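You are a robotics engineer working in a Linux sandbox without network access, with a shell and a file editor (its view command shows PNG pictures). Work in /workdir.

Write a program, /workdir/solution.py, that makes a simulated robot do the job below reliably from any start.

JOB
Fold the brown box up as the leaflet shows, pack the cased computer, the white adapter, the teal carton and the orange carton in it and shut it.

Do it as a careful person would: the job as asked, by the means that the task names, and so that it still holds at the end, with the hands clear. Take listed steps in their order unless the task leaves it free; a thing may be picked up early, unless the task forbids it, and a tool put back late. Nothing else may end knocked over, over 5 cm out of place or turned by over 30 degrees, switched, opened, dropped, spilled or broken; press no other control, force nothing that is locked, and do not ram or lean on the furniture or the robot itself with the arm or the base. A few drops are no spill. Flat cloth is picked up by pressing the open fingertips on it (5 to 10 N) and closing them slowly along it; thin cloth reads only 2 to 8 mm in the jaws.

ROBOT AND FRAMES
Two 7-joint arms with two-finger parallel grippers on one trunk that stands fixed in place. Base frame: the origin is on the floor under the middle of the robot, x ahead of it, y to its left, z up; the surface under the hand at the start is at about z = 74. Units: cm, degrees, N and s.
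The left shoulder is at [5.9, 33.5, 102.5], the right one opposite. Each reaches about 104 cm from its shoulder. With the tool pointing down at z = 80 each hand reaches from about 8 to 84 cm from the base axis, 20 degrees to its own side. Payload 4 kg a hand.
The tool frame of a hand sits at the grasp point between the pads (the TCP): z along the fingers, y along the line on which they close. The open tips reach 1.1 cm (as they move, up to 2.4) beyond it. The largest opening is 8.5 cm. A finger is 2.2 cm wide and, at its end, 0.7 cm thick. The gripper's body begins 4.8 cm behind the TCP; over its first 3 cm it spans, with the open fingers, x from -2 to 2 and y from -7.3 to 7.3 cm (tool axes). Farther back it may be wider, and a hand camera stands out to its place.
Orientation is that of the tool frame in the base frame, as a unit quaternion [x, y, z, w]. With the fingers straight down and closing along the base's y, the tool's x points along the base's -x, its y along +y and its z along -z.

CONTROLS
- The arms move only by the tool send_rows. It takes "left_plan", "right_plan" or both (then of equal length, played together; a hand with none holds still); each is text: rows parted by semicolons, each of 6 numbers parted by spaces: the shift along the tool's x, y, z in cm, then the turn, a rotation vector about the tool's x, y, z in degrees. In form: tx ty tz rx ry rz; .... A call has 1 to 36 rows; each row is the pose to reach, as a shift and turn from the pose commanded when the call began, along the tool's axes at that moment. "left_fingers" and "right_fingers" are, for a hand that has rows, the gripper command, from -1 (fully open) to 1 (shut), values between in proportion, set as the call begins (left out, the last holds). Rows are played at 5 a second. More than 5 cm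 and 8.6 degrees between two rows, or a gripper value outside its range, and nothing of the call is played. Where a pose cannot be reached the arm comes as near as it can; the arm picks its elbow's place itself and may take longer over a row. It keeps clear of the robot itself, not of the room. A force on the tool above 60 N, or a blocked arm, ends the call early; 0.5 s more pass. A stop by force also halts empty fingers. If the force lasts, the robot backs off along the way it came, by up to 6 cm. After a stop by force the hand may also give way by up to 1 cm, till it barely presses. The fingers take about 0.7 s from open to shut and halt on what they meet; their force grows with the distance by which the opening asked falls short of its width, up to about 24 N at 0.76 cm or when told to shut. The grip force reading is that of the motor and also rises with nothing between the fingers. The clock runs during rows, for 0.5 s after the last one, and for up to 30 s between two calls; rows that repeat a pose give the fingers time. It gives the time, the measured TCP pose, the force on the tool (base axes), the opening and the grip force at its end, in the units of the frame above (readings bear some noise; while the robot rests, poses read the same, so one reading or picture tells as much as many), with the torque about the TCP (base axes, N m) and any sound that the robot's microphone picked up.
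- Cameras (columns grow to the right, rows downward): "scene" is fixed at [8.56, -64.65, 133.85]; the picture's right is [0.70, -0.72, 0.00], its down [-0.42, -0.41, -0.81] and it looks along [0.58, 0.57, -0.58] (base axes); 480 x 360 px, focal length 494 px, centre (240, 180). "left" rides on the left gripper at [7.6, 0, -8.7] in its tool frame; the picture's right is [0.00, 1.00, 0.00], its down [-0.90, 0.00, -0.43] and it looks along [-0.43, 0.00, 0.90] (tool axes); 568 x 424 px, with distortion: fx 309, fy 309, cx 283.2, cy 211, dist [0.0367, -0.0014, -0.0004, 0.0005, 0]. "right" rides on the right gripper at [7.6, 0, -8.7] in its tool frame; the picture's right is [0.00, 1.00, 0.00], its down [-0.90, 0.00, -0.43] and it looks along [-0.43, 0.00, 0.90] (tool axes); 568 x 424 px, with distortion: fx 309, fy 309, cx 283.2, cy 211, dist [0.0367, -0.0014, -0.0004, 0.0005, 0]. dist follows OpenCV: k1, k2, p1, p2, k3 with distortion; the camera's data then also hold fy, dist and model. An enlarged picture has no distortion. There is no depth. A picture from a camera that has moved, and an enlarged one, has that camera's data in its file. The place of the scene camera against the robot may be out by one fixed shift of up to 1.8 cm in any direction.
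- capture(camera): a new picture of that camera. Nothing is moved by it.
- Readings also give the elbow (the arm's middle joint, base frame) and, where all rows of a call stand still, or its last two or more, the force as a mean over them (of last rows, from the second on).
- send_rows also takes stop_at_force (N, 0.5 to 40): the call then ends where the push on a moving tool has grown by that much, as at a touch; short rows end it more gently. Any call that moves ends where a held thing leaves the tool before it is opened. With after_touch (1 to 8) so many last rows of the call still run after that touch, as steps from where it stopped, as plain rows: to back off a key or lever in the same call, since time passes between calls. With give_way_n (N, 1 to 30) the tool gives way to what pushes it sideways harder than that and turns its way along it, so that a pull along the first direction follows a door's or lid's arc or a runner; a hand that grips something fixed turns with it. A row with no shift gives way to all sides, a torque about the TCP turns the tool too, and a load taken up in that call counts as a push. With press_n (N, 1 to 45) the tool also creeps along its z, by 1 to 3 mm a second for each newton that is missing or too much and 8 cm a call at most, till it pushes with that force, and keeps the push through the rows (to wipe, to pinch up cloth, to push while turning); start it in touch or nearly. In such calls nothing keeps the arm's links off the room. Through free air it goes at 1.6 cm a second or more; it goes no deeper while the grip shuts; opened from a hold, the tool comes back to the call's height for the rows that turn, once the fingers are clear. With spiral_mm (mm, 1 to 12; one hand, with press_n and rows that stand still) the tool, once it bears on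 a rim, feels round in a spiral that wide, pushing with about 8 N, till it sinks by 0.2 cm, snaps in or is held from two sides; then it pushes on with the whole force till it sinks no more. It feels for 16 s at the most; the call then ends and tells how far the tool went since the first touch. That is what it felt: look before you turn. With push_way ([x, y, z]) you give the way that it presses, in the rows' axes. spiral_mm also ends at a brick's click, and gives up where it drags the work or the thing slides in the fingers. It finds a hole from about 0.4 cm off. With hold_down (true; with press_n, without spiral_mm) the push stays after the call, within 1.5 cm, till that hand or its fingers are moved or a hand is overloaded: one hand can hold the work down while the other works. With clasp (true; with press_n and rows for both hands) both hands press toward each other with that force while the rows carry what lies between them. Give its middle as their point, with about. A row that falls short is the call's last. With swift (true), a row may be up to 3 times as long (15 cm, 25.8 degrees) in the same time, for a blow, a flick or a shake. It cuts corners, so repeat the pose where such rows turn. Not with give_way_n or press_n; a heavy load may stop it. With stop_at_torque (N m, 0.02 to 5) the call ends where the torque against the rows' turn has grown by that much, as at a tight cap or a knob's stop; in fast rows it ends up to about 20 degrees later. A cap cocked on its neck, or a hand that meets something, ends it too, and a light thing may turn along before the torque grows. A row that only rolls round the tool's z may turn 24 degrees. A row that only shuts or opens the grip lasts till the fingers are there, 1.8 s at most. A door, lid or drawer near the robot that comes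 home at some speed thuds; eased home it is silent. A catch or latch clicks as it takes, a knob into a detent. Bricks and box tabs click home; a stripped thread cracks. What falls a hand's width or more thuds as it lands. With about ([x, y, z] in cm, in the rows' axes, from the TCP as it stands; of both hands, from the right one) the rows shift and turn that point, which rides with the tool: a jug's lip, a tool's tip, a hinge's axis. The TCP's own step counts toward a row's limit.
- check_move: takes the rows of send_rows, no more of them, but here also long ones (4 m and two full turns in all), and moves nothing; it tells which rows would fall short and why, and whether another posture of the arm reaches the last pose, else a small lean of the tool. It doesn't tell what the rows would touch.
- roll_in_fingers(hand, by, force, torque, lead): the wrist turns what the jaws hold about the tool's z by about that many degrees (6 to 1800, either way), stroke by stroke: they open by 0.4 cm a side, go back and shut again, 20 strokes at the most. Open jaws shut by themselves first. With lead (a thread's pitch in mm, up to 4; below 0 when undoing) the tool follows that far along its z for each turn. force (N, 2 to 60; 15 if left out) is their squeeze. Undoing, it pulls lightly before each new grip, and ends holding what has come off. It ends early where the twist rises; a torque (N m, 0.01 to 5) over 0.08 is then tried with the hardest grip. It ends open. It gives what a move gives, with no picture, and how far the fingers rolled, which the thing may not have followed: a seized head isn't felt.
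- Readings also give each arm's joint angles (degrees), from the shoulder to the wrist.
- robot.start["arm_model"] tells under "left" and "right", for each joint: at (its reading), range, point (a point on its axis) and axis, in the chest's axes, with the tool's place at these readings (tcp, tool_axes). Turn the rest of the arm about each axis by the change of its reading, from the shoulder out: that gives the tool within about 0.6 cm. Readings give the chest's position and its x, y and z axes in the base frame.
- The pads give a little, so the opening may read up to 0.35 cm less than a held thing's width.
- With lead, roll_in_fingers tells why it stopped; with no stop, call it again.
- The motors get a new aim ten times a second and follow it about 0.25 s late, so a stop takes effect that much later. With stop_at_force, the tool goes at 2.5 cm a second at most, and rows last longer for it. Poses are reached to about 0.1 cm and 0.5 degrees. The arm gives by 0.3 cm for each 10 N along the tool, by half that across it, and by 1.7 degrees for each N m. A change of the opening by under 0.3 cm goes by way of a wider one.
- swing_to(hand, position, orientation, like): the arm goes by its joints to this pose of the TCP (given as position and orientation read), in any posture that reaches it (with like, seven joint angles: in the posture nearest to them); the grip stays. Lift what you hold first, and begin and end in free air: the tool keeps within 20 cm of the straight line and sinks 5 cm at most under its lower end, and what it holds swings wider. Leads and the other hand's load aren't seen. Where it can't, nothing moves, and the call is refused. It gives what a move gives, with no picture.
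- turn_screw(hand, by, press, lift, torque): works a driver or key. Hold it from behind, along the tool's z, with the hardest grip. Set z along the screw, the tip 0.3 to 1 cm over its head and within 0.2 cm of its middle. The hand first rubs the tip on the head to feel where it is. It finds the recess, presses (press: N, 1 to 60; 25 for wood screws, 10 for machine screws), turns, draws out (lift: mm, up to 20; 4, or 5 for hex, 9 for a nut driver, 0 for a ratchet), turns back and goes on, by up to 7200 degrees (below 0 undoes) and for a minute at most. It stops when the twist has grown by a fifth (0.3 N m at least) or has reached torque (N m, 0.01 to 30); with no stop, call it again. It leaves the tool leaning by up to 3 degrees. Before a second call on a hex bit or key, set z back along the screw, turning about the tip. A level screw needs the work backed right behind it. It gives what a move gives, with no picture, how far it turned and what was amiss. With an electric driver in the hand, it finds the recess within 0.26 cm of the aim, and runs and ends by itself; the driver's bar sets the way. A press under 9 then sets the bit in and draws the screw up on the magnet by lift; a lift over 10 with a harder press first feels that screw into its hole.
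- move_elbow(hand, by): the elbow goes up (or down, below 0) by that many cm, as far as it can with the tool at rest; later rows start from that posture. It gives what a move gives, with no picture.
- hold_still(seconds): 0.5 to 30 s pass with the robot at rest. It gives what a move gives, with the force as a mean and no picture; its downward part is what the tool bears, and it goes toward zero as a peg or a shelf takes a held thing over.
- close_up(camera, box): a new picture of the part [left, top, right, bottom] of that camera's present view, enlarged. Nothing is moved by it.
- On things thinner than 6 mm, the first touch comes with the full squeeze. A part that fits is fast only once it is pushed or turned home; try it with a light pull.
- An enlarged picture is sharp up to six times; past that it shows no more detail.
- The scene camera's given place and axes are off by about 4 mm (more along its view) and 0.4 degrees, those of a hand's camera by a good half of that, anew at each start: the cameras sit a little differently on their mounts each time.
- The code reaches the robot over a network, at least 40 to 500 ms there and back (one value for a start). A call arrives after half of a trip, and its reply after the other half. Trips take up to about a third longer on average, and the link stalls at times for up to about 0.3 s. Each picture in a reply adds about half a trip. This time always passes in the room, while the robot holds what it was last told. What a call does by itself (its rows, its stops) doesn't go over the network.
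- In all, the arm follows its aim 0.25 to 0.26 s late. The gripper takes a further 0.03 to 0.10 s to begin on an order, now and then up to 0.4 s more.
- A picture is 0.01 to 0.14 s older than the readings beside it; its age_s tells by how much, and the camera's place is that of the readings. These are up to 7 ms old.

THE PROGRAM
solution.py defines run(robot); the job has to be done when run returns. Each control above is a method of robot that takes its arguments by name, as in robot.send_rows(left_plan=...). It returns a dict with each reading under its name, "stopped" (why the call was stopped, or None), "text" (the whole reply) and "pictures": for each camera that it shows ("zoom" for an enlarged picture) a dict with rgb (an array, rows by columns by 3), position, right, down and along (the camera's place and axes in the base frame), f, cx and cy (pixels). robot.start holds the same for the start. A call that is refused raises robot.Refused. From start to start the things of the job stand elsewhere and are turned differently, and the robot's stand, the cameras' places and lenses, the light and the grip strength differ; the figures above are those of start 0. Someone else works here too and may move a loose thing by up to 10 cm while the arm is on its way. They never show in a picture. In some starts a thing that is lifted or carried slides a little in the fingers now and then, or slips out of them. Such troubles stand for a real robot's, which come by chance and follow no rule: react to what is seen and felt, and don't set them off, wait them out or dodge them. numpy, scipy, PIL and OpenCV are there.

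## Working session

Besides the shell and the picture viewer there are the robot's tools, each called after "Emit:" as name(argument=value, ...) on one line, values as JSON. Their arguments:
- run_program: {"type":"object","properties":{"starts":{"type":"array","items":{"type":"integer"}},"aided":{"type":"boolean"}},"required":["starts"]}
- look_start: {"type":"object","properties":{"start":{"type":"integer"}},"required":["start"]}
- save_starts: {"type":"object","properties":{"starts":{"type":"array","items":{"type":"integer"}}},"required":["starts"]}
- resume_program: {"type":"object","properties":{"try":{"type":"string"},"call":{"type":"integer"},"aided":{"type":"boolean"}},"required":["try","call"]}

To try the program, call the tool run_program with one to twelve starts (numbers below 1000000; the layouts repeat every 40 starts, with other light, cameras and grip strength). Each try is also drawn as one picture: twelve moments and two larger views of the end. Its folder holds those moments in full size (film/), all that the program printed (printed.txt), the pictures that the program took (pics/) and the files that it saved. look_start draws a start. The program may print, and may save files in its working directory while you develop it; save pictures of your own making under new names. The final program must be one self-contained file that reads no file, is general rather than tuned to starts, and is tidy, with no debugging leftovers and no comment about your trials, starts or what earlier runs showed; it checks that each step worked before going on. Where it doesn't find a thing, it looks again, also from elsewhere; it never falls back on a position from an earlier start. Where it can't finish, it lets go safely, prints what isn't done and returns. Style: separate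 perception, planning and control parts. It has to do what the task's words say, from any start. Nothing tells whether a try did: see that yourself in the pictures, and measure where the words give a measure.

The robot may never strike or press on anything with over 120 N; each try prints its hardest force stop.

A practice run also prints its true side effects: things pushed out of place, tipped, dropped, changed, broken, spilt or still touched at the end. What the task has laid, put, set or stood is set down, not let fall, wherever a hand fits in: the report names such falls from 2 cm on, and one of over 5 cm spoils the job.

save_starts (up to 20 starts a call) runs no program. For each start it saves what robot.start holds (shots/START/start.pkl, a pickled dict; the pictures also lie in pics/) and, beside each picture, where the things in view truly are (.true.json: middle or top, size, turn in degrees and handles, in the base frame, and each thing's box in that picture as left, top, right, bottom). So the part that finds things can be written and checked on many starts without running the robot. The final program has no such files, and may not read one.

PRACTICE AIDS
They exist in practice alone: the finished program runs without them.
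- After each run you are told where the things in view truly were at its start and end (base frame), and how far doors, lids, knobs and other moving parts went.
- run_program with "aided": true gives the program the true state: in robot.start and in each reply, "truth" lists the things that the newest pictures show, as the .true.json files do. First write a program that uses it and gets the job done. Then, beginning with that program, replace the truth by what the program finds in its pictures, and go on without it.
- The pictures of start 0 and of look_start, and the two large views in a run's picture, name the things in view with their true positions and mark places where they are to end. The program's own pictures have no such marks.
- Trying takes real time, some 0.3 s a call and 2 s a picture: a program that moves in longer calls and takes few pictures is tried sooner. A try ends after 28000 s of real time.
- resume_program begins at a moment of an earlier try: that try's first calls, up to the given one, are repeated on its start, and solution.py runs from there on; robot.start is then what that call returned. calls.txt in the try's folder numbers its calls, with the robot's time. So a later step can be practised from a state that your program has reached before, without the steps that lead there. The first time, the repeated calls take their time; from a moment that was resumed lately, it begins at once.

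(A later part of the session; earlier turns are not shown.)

```bash
cd /workdir; cat runs/041_start27/printed.txt | cut -c1-140 | sed -n '28,140p'; cat runs/042_start27/printed.txt | cut -c1-140
```

```text
SHIFTED 70
[73] pre [-3.7 -0.7  4.8] [ 0.2  0.3 -0.1] 
[78] hold [-3.6 -0.4  0.9] [ 1.6 -2.4 12.6] 
[79] push [ 0.  28.5 -0. ] [-0.1  2.8  4.8] 
[80] push [ 0.  28.5 -0. ] [-1.   9.8  4.6] 
[81] nudge [ 0.2 25.8  9.7] [0.  5.8 2.7] BW13 LID17 LF3 box[48.1, -7.7, 74.1] 180.0 t0
[82] slide [ 0.  23.6 11.3] [2.2 8.2 6.4] BW0 LID44
[84] pinch 0.32 [ 0.1 20.4 13. ] [-0.   1.1 -0.1] BW12 LID40 LF-2
[85] taut 18.45 [ 0.1 20.4 13.1] [-0.9  0.5  0.3] BW14 LID38 LF-6
[86] taut 18.60 [ 0.  20.5 13.2] [ 0.1 -0.6 -0.4] BW17 LID36 box[48.2, -7.8, 74.1] 180.0 t0
[87] taut 18.75 [ 0.1 20.5 13.2] [-0.3 -1.1 -1.3] LID34 box[48.1, -7.8, 74.1] 180.0 t0
[88] taut 18.90 [ 0.1 20.7 13.3] [-0.5 -2.4 -4.7] BW20 LID31 box[48.1, -7.9, 74.2] 180.0 t0
[89] up [-0.   8.3 18.9] [-1.3  1.1 -2.4] LBE87 BW64 box[48.2, -7.9, 74.1] 180.0 t0
[90] down [ 0.  16.5 16.5] [-3.1 -1.  -0.6] LBE84 BW38 LID28 LF24 box[48.1, -7.9, 74.1] 180.0 t0
[91] down [ 0.1 22.7 10.5] [-1.2 -0.7 -0.1] BW17 LID18 LF54
[92] down [-0.  25.4  1.5] [ 0.2 -2.8  5.3] BW0 LID-0 LF89 box[48.2, -8.0, 74.1] 180.0 t0
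[93] free [-3.6 -0.3 10. ] [-0.5 -0.9  0. ] box[48.1, -8.2, 74.2] -180.0 t0
[95] pre [-0.1 15.   2.1] [ 0.  -0.2 -0. ] box[48.0, -8.2, 74.2] -180.0 t0
[100] hold [-0.1 14.8  0.9] [ 1.5 -1.2 24.6] box[48.0, -8.2, 74.1] -180.0 t0
[102] rel [-0.2 25.5  7.7] [ 0.3 -0.5 -0.6] LF52
BACK 102
[105] push [-12.3  19.6   0.2] [-12.3   1.5  -0.4] LW4 box[48.0, -8.2, 74.1] 180.0 t0
[106] nudge [-11.   19.4   1.9] [ 0.4 -0.8  0.7] LW6 box[48.0, -8.2, 74.1] 179.0 t0
[107] rel [-13.2  19.4   1.8] [-0.4  0.2 -0.6] 
[108] push [-12.1  19.5   0.2] [-12.2   0.6   0.3] LW10 box[48.0, -8.2, 74.2] 179.0 t0
[109] nudge [-11.3  19.5   2. ] [-7.3  0.1 -0.4] LW44 box[48.0, -8.2, 74.1] 179.0 t0
[110] rel [-13.1  19.5   1.8] [-0.9  0.2 -0.2] LW18
[111] under [-10.5  19.4   2.1] [-6.9 -0.1  2.2] LW62
[112] over [-6.7 22.1  0.9] [-0.  -1.5  5.1] LW160 box[48.2, -8.4, 74.2] 178.0 t0
[113] dwell [-6.7 22.1  0.8] [-0.7 -1.4  4.2] LW162
[114] rel [-10.3  22.1   8. ] [ 0.2 -1.   0.4] LW95
[114] wing [-6.5 21.7  7.2] [ 0.2 -1.   0.4] 
[118] push [12.3 19.5 -0. ] [6.6 0.3 1.2] 
[119] push [11.9 19.6 -0. ] [10.9 -0.2  3.5] box[48.3, -8.3, 74.2] 179.0 t0
[120] push [11.6 19.6  0. ] [13.   0.5  3.1] box[48.5, -8.2, 74.1] 180.0 t0
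[121] nudge [10.2 19.4  1.9] [ 0.  -0.7 -0.1] 
[122] rel [12.6 19.3  2. ] [-0.6 -0.9  0.4] 
[123] push [11.5 19.4  0. ] [ 6.5 -1.1  2.4] box[48.5, -8.2, 74.1] -180.0 t0
[124] push [11.3 19.5 -0. ] [13.1  0.   4.7] box[48.5, -8.2, 74.1] -179.0 t0
[125] push [11.3 19.5 -0. ] [15.7  0.3  5.9] 
[126] nudge [10.4 19.6  1.8] [11.1  1.1  0.7] RW33 box[48.5, -8.1, 74.1] -178.0 t0
[127] rel [12.3 19.5  1.9] [0.5 0.  0.1] RW11
[128] under [10.  19.4  1.9] [11.4 -1.3  2.8] RW46
[129] over [ 5.8 22.2  0.8] [1.8 0.3 5.9] RW156 box[48.2, -8.2, 74.2] -177.0 t0
[130] dwell [ 5.8 22.2  0.8] [1.3 0.5 4.9] 
[131] rel [ 9.7 22.1  8.2] [0.3 0.4 0.8] RW93 box[48.2, -8.2, 74.1] -177.0 t0
[131] wing [ 7.3 21.8  7.4] [0.3 0.4 0.8] 
WINGS 131
[134] pinch 0.29 [ 9.3 18.5  1.1] [0.1 0.  0.3] RW90
[137] pre [-3.6 -0.5  5. ] [-0.   0.3  0. ] 
[142] hold [-3.6 -0.5  0.9] [ 2.  -2.3 11.3] 
[144] raised [ 9.3  6.8 11.3] [ 2.   3.8 -0.4] RBE89 LBE89 BW83 LID6 box[48.2, -8.1, 74.1] -178.0 t0
[147] rel [ 9.2 13.9 15.8] [0.3 0.4 0.1] LBE84 BW40 box[48.3, -8.2, 74.1] -177.0 t0
[18.5, 42.2, -12.9, 93.0, -35.8, 33.4, -91.4] [-71.3, 67.2, -67.5, 106.7, 20.8, 55.2, 4.5] 526.5
[2] stop [ 0.  -7.8  3.2] [-0.4  0.3 -0.4] RS88 LS88 RFE90 RBE84 FW89 WT83 IW96 LID6 RW89 LF52 box[48.3, -8.2, 74.1] -177.0 t0
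[4] lid [0.1 0.8 7.2] [0.  0.9 2.2] RBE90 BW91 LID66 LW95 box[48.2, -7.8, 74.1] -177.0 t0
[6] touch [ 0.  -7.4  8.2] [ 0.4 -0.7  0.8] LID70 LF56
[7] backstop [0.2 7.6 3. ] [-0.6 -0.3 -0.3] LBE90
[8] tuck (21, 75, 0.3) [ 0.  -6.8  7.5] [-1.2 -2.2  2.4] BW85 LID77 LF63 box[48.2, -8.0, 74.1] -177.0 t0
     [0.2 7.7 3. ] [0.9 1.1 0.2]
[9] tuck (20, 90, 0.55) [-0.  -6.1  7. ] [ 1.5 -4.5  1.6] LF83 box[48.2, -8.1, 74.1] -177.0 t0
     [0.2 7.8 3. ] [-0.4  2.7 -1.1]
[10] tuck (18, 103, 0.8) [-0.1 -5.9  6.4] [-0.3 -8.6  3.2] LID79 LF91 box[48.3, -8.4, 74.1] -177.0 t0
     [0.1 8.  3. ] [-0.5  6.1 -0.3]
[11] tuck (15, 106, 0.9) [-0.1 -5.8  5.7] [ 0.4 -9.2  1.6] LID81 LF100 box[48.3, -8.5, 74.1] -177.0 t0
     [0.  8.1 3. ] [ 0.3  7.9 -0.2]
[12] tuck (12, 104, 0.9) [-0.1 -5.8  4.9] [-0.4 -8.9  2.5] LID84
     [0.  8.1 3. ] [-0.1  7.2  0.2]
[13] off [ 0.  -8.1  7. ] [ 0.5 -0.4 -0.4] LF90 box[48.2, -8.0, 74.1] -177.0 t0
[15] down [-0.  -4.6  4.9] [ 0.2 -1.   1.6] BW87 LID93 LW94 LF86
[16] press [-0.  -4.6  4.6] [-0.2 -0.2  2.2] 
[17] press [-0.  -4.6  4.4] [ 0.5 -0.3  3.5] LID95 LF84
[19] rel [-0.  -4.6  7.1] [ 0.3  0.1 -0.4] 
[20] rel [-0.  12.   7.9] [-0.2 -0.2 -0.9] 
[21] end [14.2  8.  21.9] [ 0.2 -0.4  0.3] 
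[23] later [14.1  8.  21.9] [-0.1  0.   0. ] 
[-11.9, 33.4, -39.4, 105.3, -3.7, 37.3, -21.1] [-30.6, 6.3, -68.9, 117.9, 14.5, 52.5, -43.0] 589.6
```

```bash
cd /workdir; for r in 02{4,5,6,7,8,9}; do ls -d runs/${r}_*; wc -l runs/${r}_*/printed.txt; done 2>/dev/null | grep printed; cat runs/029_start27/printed.txt | cut -c1-130 | head -60; echo; cat runs/030_start27/printed.txt | cut -c1-130 | head -40; echo; cat runs/031_start27/printed.txt | cut -c1-130 | head -16;  grep -h -i "heard\|seat" runs/03[3-9]_start27/printed.txt | head -5
```

```text
43 runs/024_start27/printed.txt
39 runs/025_start27/printed.txt
19 runs/026_start27/printed.txt
26 runs/027_start27/printed.txt
31 runs/028_start27/printed.txt
26 runs/029_start27/printed.txt
[3] push [13.6  0.5 -0.2] [ 8.4 -1.6  1. ] box[46.2, -23.7, 74.1] 179.0 t0
[4] push [13.3  0.6 -0.2] [9.6 0.6 0.6] box[46.5, -23.7, 74.1] 180.0 t0
[5] push [13.1  0.6 -0.3] [11.4  0.6  1. ] box[46.6, -23.7, 74.1] -180.0 t0
[6] nudge [12.5  0.6  2.1] [10.3  1.2  1.3] RS35
[7] rel [14.   0.5  2.1] [-0.   1.   0.1] RS12
[8] under [11.   0.4  2.5] [ 6.4 -0.2  2.9] RS61
[9] over [6.9 3.4 2.2] [ 2.8 -2.1  4.3] RS134 box[46.7, -23.7, 74.1] -179.0 t0
[10] dwell [6.9 3.4 2.2] [ 1.9 -1.7  4. ] 
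[11] rel [10.6  3.6  7.9] [0.5 0.5 0.5] RS78
over 135.7 [4.  1.2 4. ] 63.3
  dwell 136.3 [4.3 1.2 4.4] 70.9
rel 81.0 [-0.7 -0.8 -0.2] 72.4
over 136.0 [ 4.8 -1.1  5.6] 74.8
  dwell 136.4 [ 3.8 -1.7  4.9] 82.4
  dwell 136.4 [ 3.7 -1.6  4.8] 90.1
  dwell 136.4 [ 3.7 -1.4  4.8] 97.7
  dwell 136.4 [ 3.5 -1.3  4.8] 105.3
  dwell 136.4 [ 3.7 -1.4  4.8] 113.0
  dwell 136.5 [ 3.6 -1.3  4.9] 120.6
rel 81.3 [0.6 0.4 0.4] 122.2
over 138.3 [ 6.1 -0.5  6.8] 124.6
  dwell 139.8 [ 5.8 -1.2  6.4] 132.2
rel 83.2 [ 0.2 -0.3  0.3] 133.7
later 83.2 [ 0.  -0.1  0. ] 141.3
[26]  [6.7 3.5 7. ] [ 0.  -0.1  0. ] RS83
[27.3, 58.8, -27.5, 84.3, -6.9, 17.7, -120.2] [-3.1, 23.6, -16.3, 127.1, 16.1, 26.2, -115.0] 141.3

[3] push [13.6  0.5 -0.2] [ 8.4 -1.6  1. ] box[46.2, -23.7, 74.1] 179.0 t0
[4] push [13.3  0.6 -0.2] [9.6 0.6 0.6] box[46.5, -23.7, 74.1] 180.0 t0
[5] push [13.1  0.6 -0.3] [11.4  0.6  1. ] box[46.6, -23.7, 74.1] -180.0 t0
[6] nudge [12.5  0.6  2.1] [10.3  1.2  1.3] RS35
[7] rel [14.   0.5  2.1] [-0.   1.   0.1] RS12
[8] under [11.1  0.5  2.5] [6.7 0.7 3.2] RS61
[9] over [6.9 3.4 2.1] [ 4.7 -0.6  6.8] RS136 RFE-4 RBE-4 box[46.7, -23.7, 74.1] -179.0 t0
[11] dwell [6.8 3.4 2.1] [ 3.6 -0.8  6.5] RFE-7 RBE-7
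[12] rel [10.4  3.7  7.9] [0.2 0.4 0.5] RS82 RFE-1 RBE-1
[16] push [-13.7   0.5  -0. ] [-6.5 -0.8  2.2] 
[17] push [-13.2   0.5   0. ] [-9.8  0.1 -0.1] box[46.3, -23.7, 74.1] -180.0 t0
[18] push [-13.1   0.6   0.1] [-10.3   0.8   0.4] box[46.2, -23.7, 74.1] 180.0 t0
[19] push [-12.9   0.6   0.1] [-11.    1.6  -0.2] box[46.0, -23.7, 74.1] 180.0 t0
[20] nudge [-12.2   0.6   2.3] [-10.1  -0.6   0.5] LS34
[21] rel [-13.9   0.5   2.1] [-0.5 -0.5 -0.3] LS12
[22] under [-11.1   0.5   2.7] [-7.   0.7  1.8] LS57
[23] over [-6.8  3.3  2.2] [-2.5 -2.5  5.7] LS134 box[45.9, -23.8, 74.1] 179.0 t0
[25] dwell [-6.8  3.4  2.1] [-2.2 -1.4  5. ] 
[26] rel [-10.5   3.5   7.8] [-0.6  0.2  0.4] LS80
[32] hold [ -0.7 -13.5   0.9] [-0.4  0.4 17.1] box[45.7, -23.5, 74.2] 180.0 t0
[33] ear90 [-7.1  8.4  1.8] [-0.4  0.6 -0.9] LS89 LBE88 box[45.7, -23.5, 74.2] 179.0 t0
[34] ear top [-7.4  5.2  1.9] [0.4 0.  0.5] LS73 LBE150
[35] ear rel [-6.9  8.   6.3] [-0.7 -0.3 -1. ] LBE85
[36] ear90 [-7.  -8.4  2. ] [ 1.1 -1.7  0.6] LS89 LFE91
[37] ear top [-7.4 -5.   1.9] [ 0.4 -0.2  0.2] LS74 LFE151
[38] ear rel [-6.9 -8.   6.4] [ 0.8 -0.3  0.7] LFE86
[39] upright [-12.2   3.1   6.4] [ 0.6 -0.9 -0.5] LS80 box[45.3, -23.4, 74.2] 178.0 t0
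[40] ear90 [6.9 8.4 2. ] [-0.2  0.9  1. ] RS89 RBE87
[41] ear top [7.2 5.1 1.9] [-0.3  0.3  0.4] RS78 RBE141
[42] ear rel [6.7 8.1 6.3] [ 0.6 -0.2 -0.6] RBE80
[43] ear90 [ 6.9 -8.4  1.9] [-0.8 -1.2  0.7] RS91 RFE88
[44] ear top [ 7.2 -5.1  1.9] [-0.5 -0.2  0.3] RS77 RFE147
[45] ear rel [ 6.7 -8.   6.5] [ 0.3  0.3 -0.1] RFE83
[46] upright [12.   3.   6.5] [-0.2 -0.9  0.1] RS82 box[45.8, -23.4, 74.2] 180.0 t0
[51] hold [0.4 1.9 0.8] [ 2.   1.6 25. ] box[45.8, -23.4, 74.1] 180.0 t0
[53] push [  0.1 -16.1   0.1] [-0.  -5.   1.8] 
[54] push [  0.1 -16.    0.1] [  2.2 -10.8   2.3] 
[55] nudge [  0.1 -12.9   4.4] [-0.   0.7  0.9] WT9
[56] rel [ -0.  -17.    4.4] [-0.2  0.6  0.2] 
[58] under [ -0.1 -12.    0.4] [ 2.  -9.1  3.9] FW7 WT35 IW16

[3] clamp 0.28 [ 9.8 -0.5  1.5] [-0.  -0.1  0. ] RS90 LS80 RFE87 LFE85 RBE79 LBE84 FW48 WT16 IW4 box[45.7, -23.5, 74.2] 179.0 t0
[6] roll [ 2.2 -6.4  7.5] [ 0.5 -1.2 -0.1] RFE90 LFE93 FW91 WT22 IW6 box[45.7, -23.6, 74.2] 179.0 t0
[7] roll [ 2.1 -5.3  7. ] [-0.3 -2.9  1.2] LFE94 WT33 IW11 box[45.8, -23.7, 74.2] 178.0 t0
[8] roll [ 2.1 -4.6  6.1] [ 0.4 -3.2  3.3] RFE96 LFE98 WT47 IW14 box[45.8, -23.8, 74.1] 178.0 t0
[9] roll [ 2.1 -4.2  5.2] [ 0.9 -2.4  5.6] LS82 RFE106 LFE101 WT61 IW17
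[10] roll [ 2.1 -4.   4.6] [ 2.4 -4.7 10.6] LS84 WT66 IW25
  HAND GAP 11 0.9
[11] roll [ 2.  -4.   3.9] [ 1.2 -1.7 11.9] RFE101 LFE99 WT60 IW50
  HAND GAP 12 0.8
[12] roll [ 2.1 -4.2  2.7] [1.2 2.2 4.2] LS89 RFE90 LFE93 WT88 IW45 box[45.7, -23.6, 74.1] 179.0 t0
  HAND GAP 13 0.8
[13] dwell [ 2.1 -4.3  2.6] [0.7 1.  4.2] LFE90 FW88 WT92 IW42
  HAND GAP 14 0.9
[14] rel [  2.2 -13.1  10.8] [-0.1 -0.  -0.8] LS80 RFE87 LFE85 FW52 WT51 IW22 box[45.7, -23.6, 74.2] 179.0 t0
[16] up [ 1.1 -6.   4. ] [-0.3 -2.5  1.2] RFE89 LFE87 FW80 WT58 IW24 box[45.7, -23.8, 74.2] 178.0 t0
[17] shut 4.5 4.53 0.4 [ 1.1 -5.7  3.7] [-0.6 -1.2  0.9] LFE94 FW85 IW29 box[45.7, -23.7, 74.2] 179.0 t0
  MSG 2 heard: click, click
[2] seat [ 0.  -7.   4.5] [1.2 0.3 3.3] RS89 RFE90 RBE79 FW89 WT82 IW97 box[45.8, -23.7, 74.2] 179.0 t0
[3] seat [-0.  -6.9  4.5] [ 1.4 -1.   8.1] 
  MSG 2 heard: click, click
[2] seat [-0.  -6.9  4.5] [1.3 0.4 3.4] RS89 LS89 RFE90 RBE79 LBE84 FW89 WT83 IW96 box[45.8, -23.7, 74.2] 179.0 t0
```

Emit:
run_program(starts=[27,0,23], aided=true)

```text
start 27: the program ran to its end; ended at 705 s after 343 calls; force stops 0; side effects: none; picture: runs/045_start27/film.png
truly, at the start (base frame, cm): brown box middle [50.8, -18.1, 74.1], turned 177.0 degrees; cased computer middle [45.3, 10.6, 75.3], turned 16.0 degrees; brown box inside top [50.8, -18.3, 74.3], turned 177.0 degrees; white adapter middle [73.0, 17.8, 75.2], turned 124.0 degrees; teal carton middle [61.2, 8.2, 75.2], turned 102.0 degrees; orange carton middle [51.7, 2.2, 75.1], turned 65.0 degrees; brown box back wall middle [50.3, -27.6, 74.1], turned to -0.0 degrees (shut 90.0, open 0.0); brown box right back ear middle [38.6, -26.9, 74.1], turned to 0.0 degrees (shut 90.0, open 0.0); brown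 box lid middle [49.8, -36.5, 74.1], turned to 0.0 degrees (shut 90.0, open 0.0); brown box right side middle [39.1, -17.5, 74.1], turned to 0.0 degrees (shut 90.0, open 0.0); brown box right lid wing middle [39.0, -36.2, 74.1], turned to 0.0 degrees (shut 90.0, open 0.0); brown box left back ear middle [62.0, -28.2, 74.1], turned to 0.0 degrees (shut 90.0, open 0.0); brown box left side middle [62.5, -18.8, 74.1], turned to 0.0 degrees (shut 90.0, open 0.0); brown box left lid wing middle [60.5, -37.4, 74.1], turned to 0.0 degrees (shut 90.0, open 0.0); brown box front wall middle [51.4, -8.7, 74.1], turned to -0.0 degrees (shut 90.0, open 0.0); brown box lid flap middle [49.3, -45.0, 74.1], turned to 0.0 degrees (shut 90.0, open 0.0)
truly, at the end (base frame, cm): brown box middle [48.4, -21.8, 74.2], turned 177.0 degrees; cased computer middle [45.3, 10.6, 75.3], turned 16.0 degrees; brown box inside top [48.4, -22.0, 74.3], turned 177.0 degrees; white adapter middle [73.0, 17.8, 75.2], turned 124.0 degrees; teal carton middle [61.2, 8.2, 75.2], turned 102.0 degrees; orange carton middle [51.7, 2.2, 75.1], turned 65.0 degrees; brown box right side middle [38.7, -21.3, 76.2], turned to 88.5 degrees (shut 90.0, open 0.0); brown box wall top middle [48.8, -14.7, 78.3], turned to 80.2 degrees (shut 90.0, open 0.0); brown box right back ear middle [40.6, -28.6, 76.2], turned to 87.0 degrees (shut 90.0, open 0.0); brown box inner wall middle [48.8, -15.1, 76.4], turned to 98.7 degrees (shut 90.0, open 0.0); brown box front wall middle [48.8, -14.4, 76.2], turned to 89.4 degrees (shut 90.0, open 0.0); brown box back wall middle [47.9, -31.3, 74.2], turned to -0.0 degrees (shut 90.0, open 0.0); brown box left back ear middle [55.4, -29.5, 76.2], turned to 84.2 degrees (shut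 90.0, open 0.0); brown box left side middle [58.1, -22.3, 76.2], turned to 88.5 degrees (shut 90.0, open 0.0); brown box lid middle [47.4, -40.2, 74.2], turned to 0.0 degrees (shut 90.0, open 0.0); brown box right lid wing middle [36.7, -39.9, 74.2], turned to 0.1 degrees (shut 90.0, open 0.0)
truly, parts that move: brown box back wall turns from 90 (shut) to 0 (open) degrees: -0 at the start, -1.1 to 0.1 on the way, -0 at the end; brown box right back ear turns from 90 (shut) to 0 (open) degrees: 0 at the start, -4.1 to 154.7 on the way, 87 at the end; brown box lid turns from 90 (shut) to 0 (open) degrees: 0 at the start, -0.1 to 0.8 on the way, 0 at the end; brown box right side turns from 90 (shut) to 0 (open) degrees: 0 at the start, 0 to 136.3 on the way, 88.5 at the end; brown box right lid wing turns from 90 (shut) to 0 (open) degrees: 0 at the start, 0 to 0.1 on the way, 0.1 at the end; brown box left back ear turns from 90 (shut) to 0 (open) degrees: 0 at the start, -0.2 to 150 on the way, 84.2 at the end; brown box left side turns from 90 (shut) to 0 (open) degrees: 0 at the start, 0 to 134.2 on the way, 88.5 at the end; brown box left lid wing turns from 90 (shut) to 0 (open) degrees: 0 at the start, 0 to 0.1 on the way, 0.1 at the end
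Stopped: the cased computer could not be packed. Not done: pack the four things, move the tray to the middle, fold the back wall and the flap, fold the wings, raise the lid, shut the lid.

start 0: the program ran to its end; ended at 531 s after 224 calls; force stops 0; side effects: none; picture: runs/045_start0/film.png
truly, at the start (base frame, cm): brown box middle [49.6, -11.1, 74.1], turned -154.0 degrees; cased computer middle [79.0, 18.3, 75.3], turned 165.0 degrees; brown box inside top [49.7, -11.3, 74.3], turned -154.0 degrees; white adapter middle [52.9, 12.7, 75.2], turned 13.0 degrees; teal carton middle [62.9, 14.1, 75.2], turned -100.0 degrees; orange carton middle [51.7, 21.7, 75.1], turned 161.0 degrees; brown box back wall middle [53.8, -19.6, 74.1], turned to -0.0 degrees (shut 90.0, open 0.0); brown box right back ear middle [43.3, -24.7, 74.1], turned to 0.0 degrees (shut 90.0, open 0.0); brown box lid middle [57.7, -27.7, 74.1], turned to 0.0 degrees (shut 90.0, open 0.0); brown box left back ear middle [64.3, -14.5, 74.1], turned to 0.0 degrees (shut 90.0, open 0.0); brown box right side middle [39.1, -16.3, 74.1], turned to 0.0 degrees (shut 90.0, open 0.0); brown box left side middle [60.2, -6.0, 74.1], turned to 0.0 degrees (shut 90.0, open 0.0); brown box front wall middle [45.5, -2.6, 74.1], turned to -0.0 degrees (shut 90.0, open 0.0); brown box right lid wing middle [48.2, -32.6, 74.1], turned to 0.0 degrees (shut 90.0, open 0.0); brown box left lid wing middle [67.5, -23.2, 74.1], turned to 0.0 degrees (shut 90.0, open 0.0); brown box wall top middle [44.4, -0.5, 74.1], turned to -0.0 degrees (shut 90.0, open 0.0)
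truly, at the end (base frame, cm): brown box middle [48.7, -20.3, 74.2], turned -176.0 degrees; cased computer middle [79.0, 18.3, 75.3], turned 165.0 degrees; brown box inside top [48.7, -20.4, 74.3], turned -176.0 degrees; white adapter middle [52.9, 12.7, 75.2], turned 13.0 degrees; teal carton middle [62.9, 14.1, 75.2], turned -100.0 degrees; orange carton middle [51.7, 21.7, 75.1], turned 161.0 degrees; brown box right back ear middle [41.6, -28.1, 76.5], turned to 82.7 degrees (shut 90.0, open 0.0); brown box right side middle [38.8, -21.0, 76.2], turned to 81.6 degrees (shut 90.0, open 0.0); brown box inner wall middle [48.1, -12.1, 79.0], turned to 72.8 degrees (shut 90.0, open 0.0); brown box right front ear middle [40.8, -13.6, 76.5], turned to 86.4 degrees (shut 90.0, open 0.0); brown box wall top middle [48.0, -10.3, 77.8], turned to 28.6 degrees (shut 90.0, open 0.0); brown box back wall middle [49.3, -29.7, 74.2], turned to -0.1 degrees (shut 90.0, open 0.0); brown box left back ear middle [56.9, -27.1, 76.6], turned to 82.0 degrees (shut 90.0, open 0.0); brown box front wall middle [48.1, -11.6, 75.8], turned to 52.5 degrees (shut 90.0, open 0.0); brown box left side middle [58.7, -19.6, 76.2], turned to 80.0 degrees (shut 90.0, open 0.0); brown box left front ear middle [55.7, -12.3, 76.6], turned to 80.9 degrees (shut 90.0, open 0.0)
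truly, parts that move: brown box back wall turns from 90 (shut) to 0 (open) degrees: -0 at the start, -0.5 to 0.2 on the way, -0.1 at the end; brown box right back ear turns from 90 (shut) to 0 (open) degrees: 0 at the start, -4.6 to 146.7 on the way, 82.7 at the end; brown box lid turns from 90 (shut) to 0 (open) degrees: 0 at the start, -0.1 to 0 on the way, -0 at the end; brown box left back ear turns from 90 (shut) to 0 (open) degrees: 0 at the start, -0.1 to 146 on the way, 82 at the end; brown box right side turns from 90 (shut) to 0 (open) degrees: 0 at the start, 0 to 136.6 on the way, 81.6 at the end; brown box left side turns from 90 (shut) to 0 (open) degrees: 0 at the start, 0 to 134.1 on the way, 80 at the end; brown box front wall turns from 90 (shut) to 0 (open) degrees: -0 at the start, -0 to 91.9 on the way, 52.5 at the end; brown box right lid wing turns from 90 (shut) to 0 (open) degrees: 0 at the start, 0 to 0.2 on the way, 0.1 at the end
Stopped: the front wall would not lock. Not done: lock the front wall, pack the four things, move the tray to the middle, fold the back wall and the flap, fold the wings, raise the lid, shut the lid.

start 23: the program ran to its end; ended at 543 s after 214 calls; force stops 0; side effects: none; picture: runs/045_start23/film.png
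truly, at the start (base frame, cm): brown box middle [63.8, -0.8, 74.1], turned 174.0 degrees; cased computer middle [81.7, 22.1, 75.3], turned -20.0 degrees; brown box inside top [63.8, -0.9, 74.3], turned 174.0 degrees; white adapter middle [87.6, 32.4, 75.2], turned 8.0 degrees; teal carton middle [72.3, 26.9, 75.2], turned -109.0 degrees; orange carton middle [62.2, 23.1, 75.1], turned -80.0 degrees; brown box right back ear middle [51.3, -8.9, 74.1], turned to 0.0 degrees (shut 90.0, open 0.0); brown box right side middle [52.2, 0.4, 74.1], turned to 0.0 degrees (shut 90.0, open 0.0); brown box back wall middle [62.9, -10.2, 74.1], turned to -0.0 degrees (shut 90.0, open 0.0); brown box right lid wing middle [51.2, -18.3, 74.1], turned to 0.0 degrees (shut 90.0, open 0.0); brown box lid middle [62.0, -19.1, 74.1], turned to 0.0 degrees (shut 90.0, open 0.0); brown box right front ear middle [53.2, 10.0, 74.1], turned to 0.0 degrees (shut 90.0, open 0.0); brown box front wall middle [64.8, 8.7, 74.1], turned to -0.0 degrees (shut 90.0, open 0.0); brown box lid flap middle [61.1, -27.6, 74.1], turned to 0.0 degrees (shut 90.0, open 0.0); brown box left back ear middle [74.5, -11.3, 74.1], turned to 0.0 degrees (shut 90.0, open 0.0); brown box wall top middle [65.1, 11.0, 74.1], turned to -0.0 degrees (shut 90.0, open 0.0)
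truly, at the end (base frame, cm): brown box middle [60.1, -17.7, 74.2], turned 179.0 degrees; cased computer middle [81.7, 22.1, 75.3], turned -20.0 degrees; brown box inside top [60.1, -17.9, 74.3], turned 179.0 degrees; white adapter middle [87.6, 32.4, 75.2], turned 8.0 degrees; teal carton middle [72.3, 26.9, 75.2], turned -109.0 degrees; orange carton middle [62.2, 23.1, 75.1], turned -80.0 degrees; brown box right back ear middle [52.4, -25.0, 76.5], turned to 82.6 degrees (shut 90.0, open 0.0); brown box right side middle [50.2, -17.6, 76.2], turned to 81.8 degrees (shut 90.0, open 0.0); brown box inner wall middle [60.2, -9.5, 78.9], turned to 73.3 degrees (shut 90.0, open 0.0); brown box right front ear middle [52.8, -10.4, 76.5], turned to 85.1 degrees (shut 90.0, open 0.0); brown box wall top middle [60.2, -7.8, 77.8], turned to 29.3 degrees (shut 90.0, open 0.0); brown box back wall middle [60.0, -27.2, 74.2], turned to -0.2 degrees (shut 90.0, open 0.0); brown box left back ear middle [67.9, -25.1, 76.7], turned to 82.7 degrees (shut 90.0, open 0.0); brown box front wall middle [60.2, -9.0, 75.8], turned to 52.6 degrees (shut 90.0, open 0.0); brown box left side middle [70.2, -17.8, 76.2], turned to 77.4 degrees (shut 90.0, open 0.0); brown box left front ear middle [67.8, -10.4, 76.7], turned to 84.0 degrees (shut 90.0, open 0.0)
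truly, parts that move: brown box right back ear turns from 90 (shut) to 0 (open) degrees: 0 at the start, -5.3 to 146.2 on the way, 82.6 at the end; brown box right side turns from 90 (shut) to 0 (open) degrees: 0 at the start, -3.1 to 136.9 on the way, 81.8 at the end; brown box back wall turns from 90 (shut) to 0 (open) degrees: -0 at the start, -0.6 to 0.1 on the way, -0.2 at the end; brown box right lid wing turns from 90 (shut) to 0 (open) degrees: 0 at the start, 0 to 0.1 on the way, 0.1 at the end; brown box lid turns from 90 (shut) to 0 (open) degrees: 0 at the start, -0.1 to 0.1 on the way, 0.1 at the end; brown box right front ear turns from 90 (shut) to 0 (open) degrees: 0 at the start, -5.3 to 150.1 on the way, 85.1 at the end; brown box front wall turns from 90 (shut) to 0 (open) degrees: -0 at the start, -0 to 91.9 on the way, 52.6 at the end; brown box lid flap turns from 90 (shut) to 0 (open) degrees: 0 at the start, 0 to 0.5 on the way, 0.5 at the end
Stopped: the front wall would not lock. Not done: lock the front wall, pack the four things, move the tray to the middle, fold the back wall and the flap, fold the wings, raise the lid, shut the lid.
```

```bash
cd /workdir; ls runs/045_start0; grep -n "fit_box\|card_share\|=====\|folding\|find_item" runs/045_start0/trace.txt | cut -c1-130 | head -48;  grep "fit_box\|card_share" runs/045_start23/trace.txt | cut -c1-130 | head -30
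```

```text
calls.txt
film
film.png
pics
printed.txt
solution.py
state_fold_ears.txt
state_fold_sides.txt
state_lock_front.txt
state_raise_front.txt
trace.txt
2:===== line_up [ -8  22 -28  90  10  71 159] [ -6  34 -43  82  24  73 141]
8:    fit_box 49.58 -11.52 206.01 moved 0.28 -0.02 -0.99 n 400/597 ERR -0.02 -0.42 0.01
11:    find_item cased computer 0.78 78.70 18.61 166.80 ERR -0.30 0.31 1.80
12:    find_item white adapter 0.77 52.72 13.05 13.20 ERR -0.18 0.35 0.20
13:    find_item teal carton 0.67 62.57 14.45 80.40 ERR -0.33 0.35 0.40
14:    find_item orange carton 0.70 51.50 22.13 161.20 ERR -0.20 0.43 0.20
15:    folding_place [ 48. -20. 180.] [ 39.   75.   28.5 -54.5]
20:    fit_box 49.05 -20.13 188.24 moved 0.45 -0.23 -0.76 n 384/535 ERR -0.05 -0.43 0.24
25:    fit_box 48.46 -20.14 185.12 moved 0.56 -0.24 -0.88 n 366/537 ERR -0.14 -0.44 0.12
30:    fit_box 48.22 -20.06 182.96 moved 0.32 -0.16 -0.04 n 346/535 ERR -0.08 -0.36 -0.04
35:    fit_box 48.21 -19.88 183.05 moved -0.01 0.18 0.09 n 905/1167 ERR -0.09 -0.18 0.05
36:===== fold_sides [ -7  -7 -50 102  22  58 -51] [ 12  17  11 107   5  56 -91]
46:    fit_box 48.25 -19.91 183.04 moved 0.04 -0.03 -0.01 n 243/336 ERR -0.15 -0.21 0.04
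67:    fit_box 48.90 -19.98 184.88 moved 0.65 -0.07 1.84 n 137/171 ERR -0.10 -0.18 -0.12
68:    card_share 0.00
85:    fit_box 48.04 -20.15 182.82 moved -0.86 -0.18 -2.06 n 116/168 ERR -0.06 -0.25 -0.18
86:    card_share 0.00
88:===== fold_ears [  17   53  -40   87   16   24 -143] [-16   7 -23 130   9  19  -9]
96:    fit_box 48.09 -20.16 182.77 moved 0.05 -0.01 -0.05 n 156/170 ERR -0.11 -0.26 -0.23
106:    fit_box 48.08 -20.16 182.59 moved -0.01 -0.00 -0.18 n 158/172 ERR -0.02 -0.26 -0.41
107:    card_share 0.00
108:    card_share 0.00
118:    fit_box 48.67 -20.09 184.46 moved 0.59 0.07 1.87 n 156/171 ERR -0.13 -0.19 0.46
119:    card_share 0.00
120:    card_share 0.00
122:===== raise_front [   0   49  -45  103   16   20 -134] [ 16   5  -4 131  21  21 -36]
151:===== lock_front [ -3  55 -64  95  47  38 -76] [-12  37  -6 106 -35  48 -52]
154:    fit_box 48.67 -20.20 184.32 moved -0.00 -0.10 -0.14 n 133/147 ERR -0.13 -0.20 0.32
186:    fit_box 48.66 -20.26 184.14 moved -0.01 -0.06 -0.19 n 137/142 ERR -0.14 -0.16 0.14
187:    card_share 1.00
221:    fit_box 48.63 -20.50 183.98 moved -0.03 -0.24 -0.15 n 140/143 ERR -0.17 -0.20 -0.02
222:    card_share 1.00
254:    fit_box 48.59 -20.44 183.97 moved -0.04 0.05 -0.02 n 140/145 ERR -0.11 -0.14 -0.03
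255:    card_share 1.00
    fit_box 64.25 -0.96 173.96 moved 0.25 0.04 -0.04 n 530/668 ERR 0.45 -0.16 -0.04
    fit_box 62.31 -10.41 176.10 moved 0.41 -0.31 -0.90 n 384/601 ERR 0.41 -0.21 0.10
    fit_box 59.47 -19.51 180.96 moved 0.37 -0.31 0.96 n 353/554 ERR 0.37 -0.21 -0.04
    fit_box 59.97 -17.40 180.31 moved 0.17 0.40 0.31 n 339/563 ERR 0.37 -0.20 0.31
    fit_box 59.79 -17.38 180.29 moved -0.17 0.02 -0.02 n 674/1187 ERR 0.19 -0.18 0.29
    fit_box 59.79 -17.38 180.32 moved -0.01 -0.00 0.03 n 175/337 ERR 0.09 -0.18 0.32
    fit_box 60.23 -17.43 181.33 moved 0.45 -0.06 1.02 n 97/171 ERR 0.13 -0.13 -0.67
    card_share 0.00
    fit_box 59.64 -17.54 179.91 moved -0.59 -0.10 -1.42 n 90/171 ERR 0.14 -0.14 -0.09
    card_share 0.00
    fit_box 59.54 -17.49 179.97 moved -0.10 0.05 0.06 n 120/171 ERR 0.14 -0.19 -0.03
    fit_box 59.19 -17.45 178.79 moved -0.36 0.04 -1.18 n 109/172 ERR 0.09 -0.15 -0.21
    card_share 0.00
    card_share 0.00
    fit_box 59.65 -17.38 180.10 moved 0.47 0.06 1.31 n 114/170 ERR 0.15 -0.18 0.10
    card_share 0.00
    card_share 0.22
    fit_box 59.74 -17.47 179.88 moved 0.09 -0.09 -0.22 n 94/150 ERR 0.24 -0.17 -0.12
    fit_box 59.89 -17.56 179.70 moved 0.14 -0.09 -0.18 n 85/142 ERR 0.09 -0.16 -0.30
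    card_share 1.00
    fit_box 60.09 -17.75 179.46 moved 0.20 -0.18 -0.25 n 84/143 ERR 0.19 -0.15 -0.54
    card_share 1.00
    fit_box 60.28 -17.89 179.23 moved 0.19 -0.14 -0.23 n 93/143 ERR 0.18 -0.19 0.23
    card_share 1.00
```

```bash
cd /workdir; sed -n '/===== raise_front/,$p' runs/045_start0/trace.txt | cut -c1-190 | head -52; echo; sed -n '/===== pack/,$p' runs/045_start27/trace.txt | cut -c1-190 | head -30
```

```text
===== raise_front [   0   49  -45  103   16   20 -134] [ 16   5  -4 131  21  21 -36]
96 t265 raise_front R [-0.3 2.3 9.7] F[1 0 0] o0.01 
97 t267 raise_front.press.approach R [-0.3 2.1 1.8] F[0 0 0] o0.01 
98 t269 raise_front.press R [0.1 2. 0.9] F[3 0 11] o0.01 
99 t270 raise_front.press R [0.1 2. 0.8] F[2 0 17] o0.01 
100 t272 raise_front.press R [0.1 2. 0.8] F[1 0 23] o0.01 
101 t275 raise_front L [0.1 -12.7 6.4] F[0 0 0] o8.50 rhold23 
102 t277 raise_front.catch.approach L [0.1 -12.6 0.4] F[0 0 0] o8.50 rhold24 
103 t279 raise_front.catch L [-0.2 -11.3 -0.6] F[0 -1 4] o8.50 rhold23 
104 t280 raise_front.catch L [-0.1 -10.8 -0.6] F[0 -3 5] o8.50 rhold23 
105 t282 raise_front.catch L [-0.2 -9.9 -0.6] F[0 -3 5] o8.50 rhold23 
106 t283 raise_front.catch L [-0.2 -9.2 -0.6] F[0 -3 5] o8.50 rhold23 
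107 t285 raise_front.catch L [-0.2 -8.5 -0.6] F[0 -2 4] o8.50 rhold24 
108 t287 raise_front.catch L [0. -8.3 3.6] F[-1 0 -1] o8.50 rhold23 
109 t289 raise_front L [-0.2 -11.8 3.5] F[0 -1 0] o8.50 rhold24 
110 t291 raise_front.approach L [-0.2 -11.8 3. ] F[0 0 0] o8.50 rhold23 
111 t295 raise_front L [0. -6.2 1.4] F[0 0 1] o8.50 rhold23 
112 t302 raise_front L [0.2 -2. 4.2] F[0 0 0] o8.50 rhold23 
113 t304 raise_front L [0.1 -11. 10.5] F[0 -1 0] o8.50 rhold23 
114 t306 raise_front L [0. -12.8 5.9] F[0 0 0] o8.50 rhold23 
115 t307 raise_front.catch.approach L [-0. -12.8 0.2] F[0 0 0] o8.50 rhold23 
116 t310 raise_front.catch L [-0.1 -11.9 -0.9] F[2 -11 3] o8.50 rhold23 
117 t312 raise_front.catch L [0.2 -8.9 3.6] F[0 -1 0] o8.50 rhold22 WT11
118 t314 raise_front L [0.1 -12.6 3.4] F[0 0 -1] o8.50 rhold25 
119 t316 raise_front.approach L [0.2 -12.8 2.9] F[0 0 0] o8.50 rhold23 
120 t320 raise_front L [-0.3 -7.8 1.3] F[1 -9 4] o8.50 rhold22 FW8 WT36 IW12
121 t326 raise_front L [-0.3 -3.4 4.4] F[-1 -4 2] o8.50 rhold23 IW1 WT16 FW87 LFE89 RFE89
122 t328 raise_front L [-0.2 -12.4 10.7] F[0 0 0] o8.50 rhold24 FW46 RFE86 LFE81
123 t330 raise_front.lift R [0.1 2.2 8.1] F[0 -1 0] o0.01 
===== lock_front [ -3  55 -64  95  47  38 -76] [-12  37  -6 106 -35  48 -52]
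124 t334 lock_front.measure.view_box R [4.3 9. 17.7] F[0 0 0] o0.01 
125 t334 measure.view_box.look  
    fit_box 48.67 -20.20 184.32 moved -0.00 -0.10 -0.14 n 133/147 ERR -0.13 -0.20 0.32
126 t338 lock_front.clamp_side.approach R [10.2 -0.4 7. ] F[0 0 0] o3.48 
127 t340 lock_front.clamp_side R [9.5 -0.5 1.4] F[-1 1 0] o3.48 
128 t342 lock_front.clamp_side.grip R [9.5 -0.5 1.4] F[0 0 0] o0.26 RS90
129 t344 lock_front.roll_front.approach L [1.9 -16.1 4.9] F[0 0 -1] o0.00 rhold0 
130 t347 lock_front.roll_front L [1.9 -7.7 7.7] F[0 -1 1] o0.00 rhold-0 IW3 WT21 FW85 RFE89 LFE88
131 t349 lock_front.roll_front L [2. -6.2 7.6] F[1 -3 0] o0.00 rhold0 box[48.8,-20.2,74.2]-176t0 IW6 WT26 FW91 LFE95
132 t350 lock_front.roll_front L [1.8 -5.2 7.1] F[0 -3 2] o0.00 rhold1 IW10 WT35 RFE98 LFE97
133 t352 lock_front.roll_front L [1.8 -4.5 6.4] F[1 -5 5] o0.00 rhold0 IW20 WT39 RFE112 LFE99
134 t353 lock_front.roll_front L [1.8 -4.1 5.4] F[0 -4 7] o0.00 rhold-1 IW44 WT35 RFE114
135 t354 lock_front.roll_front L [1.8 -3.8 4.7] F[0 -5 12] o0.00 rhold1 IW60 RFE116
136 t356 lock_front.roll_front L [1.8 -3.7 4.1] F[-1 -1 13] o0.00 rhold-0 IW78 WT28 RFE108 LFE95 LS79
137 t361 lock_front.roll_front L [1.9 -4.1 2.8] F[1 1 8] o0.00 rhold0 IW97 WT34 RFE90 LFE92 LS83
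138 t363 lock_front.roll_front L [2.2 -12.6 11.2] F[0 0 0] o0.00 rhold-1 RFE87 IW53 WT18 FW52 LFE81
139 t366 lock_front.pinch_front.approach L [1. -13.2 4.2] F[0 0 -1] o4.48 rhold-0 
140 t368 lock_front.pinch_front L [0.9 -5.8 3.9] F[-1 -3 3] o4.56 rhold0 WT21 IW62 FW85 RFE89 LFE88 LS78
141 t369 lock_front.pinch_front L [1. -5.4 3.1] F[-1 -2 1] o4.56 rhold-1 WT26 IW73 FW90 LFE94
142 t371 lock_front.pinch_front L [0.8 -5.3 2.9] F[0 -4 8] o4.18 rhold1 WT23 IW85 RFE93
143 t373 lock_front.pinch_front L [0.8 -5.5 2.4] F[0 -4 11] o3.73 rhold1 WT26 IW96 RFE97 LS81
144 t374 lock_front.pinch_front L [0.9 -5.8 0.9] F[-1 -3 5] o3.39 rhold1 IW105 RFE90 LFE90

===== pack [ 34  61 -41  53  36  76 -64] [ 33   5  13 131  23  23 -43]
143 t332 pack.lift L [-0.3 -6.7 14. ] F[0 0 1] o0.00 
144 t335 pack.park L [1.4 -55.7 26. ] F[0 0 0] o0.00 
145 t336 pack.check_tray.park R [4.2 10.1 18. ] F[0 0 0] o0.00 
146 t338 check_tray.measure.view_box R [4.3 2.2 17.8] F[0 -1 0] o8.50 
147 t338 measure.view_box.look  
    fit_box 48.45 -21.58 177.14 moved 0.03 0.02 0.03 n 210/264 ERR 0.05 0.22 0.14
    find_item cased computer none
    find_item white adapter none
    find_item teal carton none
    find_item orange carton none
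148 t340 pack.park R [4.3 10.1 17.8] F[-1 0 0] o8.50 
149 t343 pack.survey L [6.4 -28.6 34.5] F[0 0 1] o8.50 
150 t343 pack.survey.look  
    find_item cased computer 0.71 45.28 10.69 16.00 ERR -0.02 0.09 0.00
    find_item white adapter 0.56 72.90 18.07 123.20 ERR -0.10 0.27 -0.80
    find_item teal carton 0.74 61.35 8.54 103.20 ERR 0.15 0.34 1.20
    find_item orange carton 0.76 51.72 2.39 66.40 ERR 0.02 0.19 1.40
151 t348 pack.survey L [-2. -37.2 34.6] F[0 -1 0] o8.50 
152 t348 pack.survey.look  
    find_item white adapter 0.62 73.03 18.21 124.40 ERR 0.03 0.41 0.40
153 t352 pack.into_tray.park L [1.5 -55.6 25.8] F[1 1 -1] o8.50 
154 t355 into_tray.pick.approach R [4.8 -32.3 7.7] F[0 0 -1] o8.50 
155 t355 into_tray.pick.look  
    find_item cased computer none
156 t357 pack.park L [1.6 -55.6 25.8] F[0 0 0] o8.50 
157 t360 pack.check_tray.park R [4.5 10.2 17.5] F[0 0 1] o8.50 
158 t361 check_tray.measure.view_box R [4.4 2.1 17.5] F[0 -1 0] o8.50 
159 t361 measure.view_box.look  
    fit_box 48.46 -21.59 177.11 moved 0.02 -0.01 -0.03 n 169/225 ERR 0.06 0.21 0.11
```

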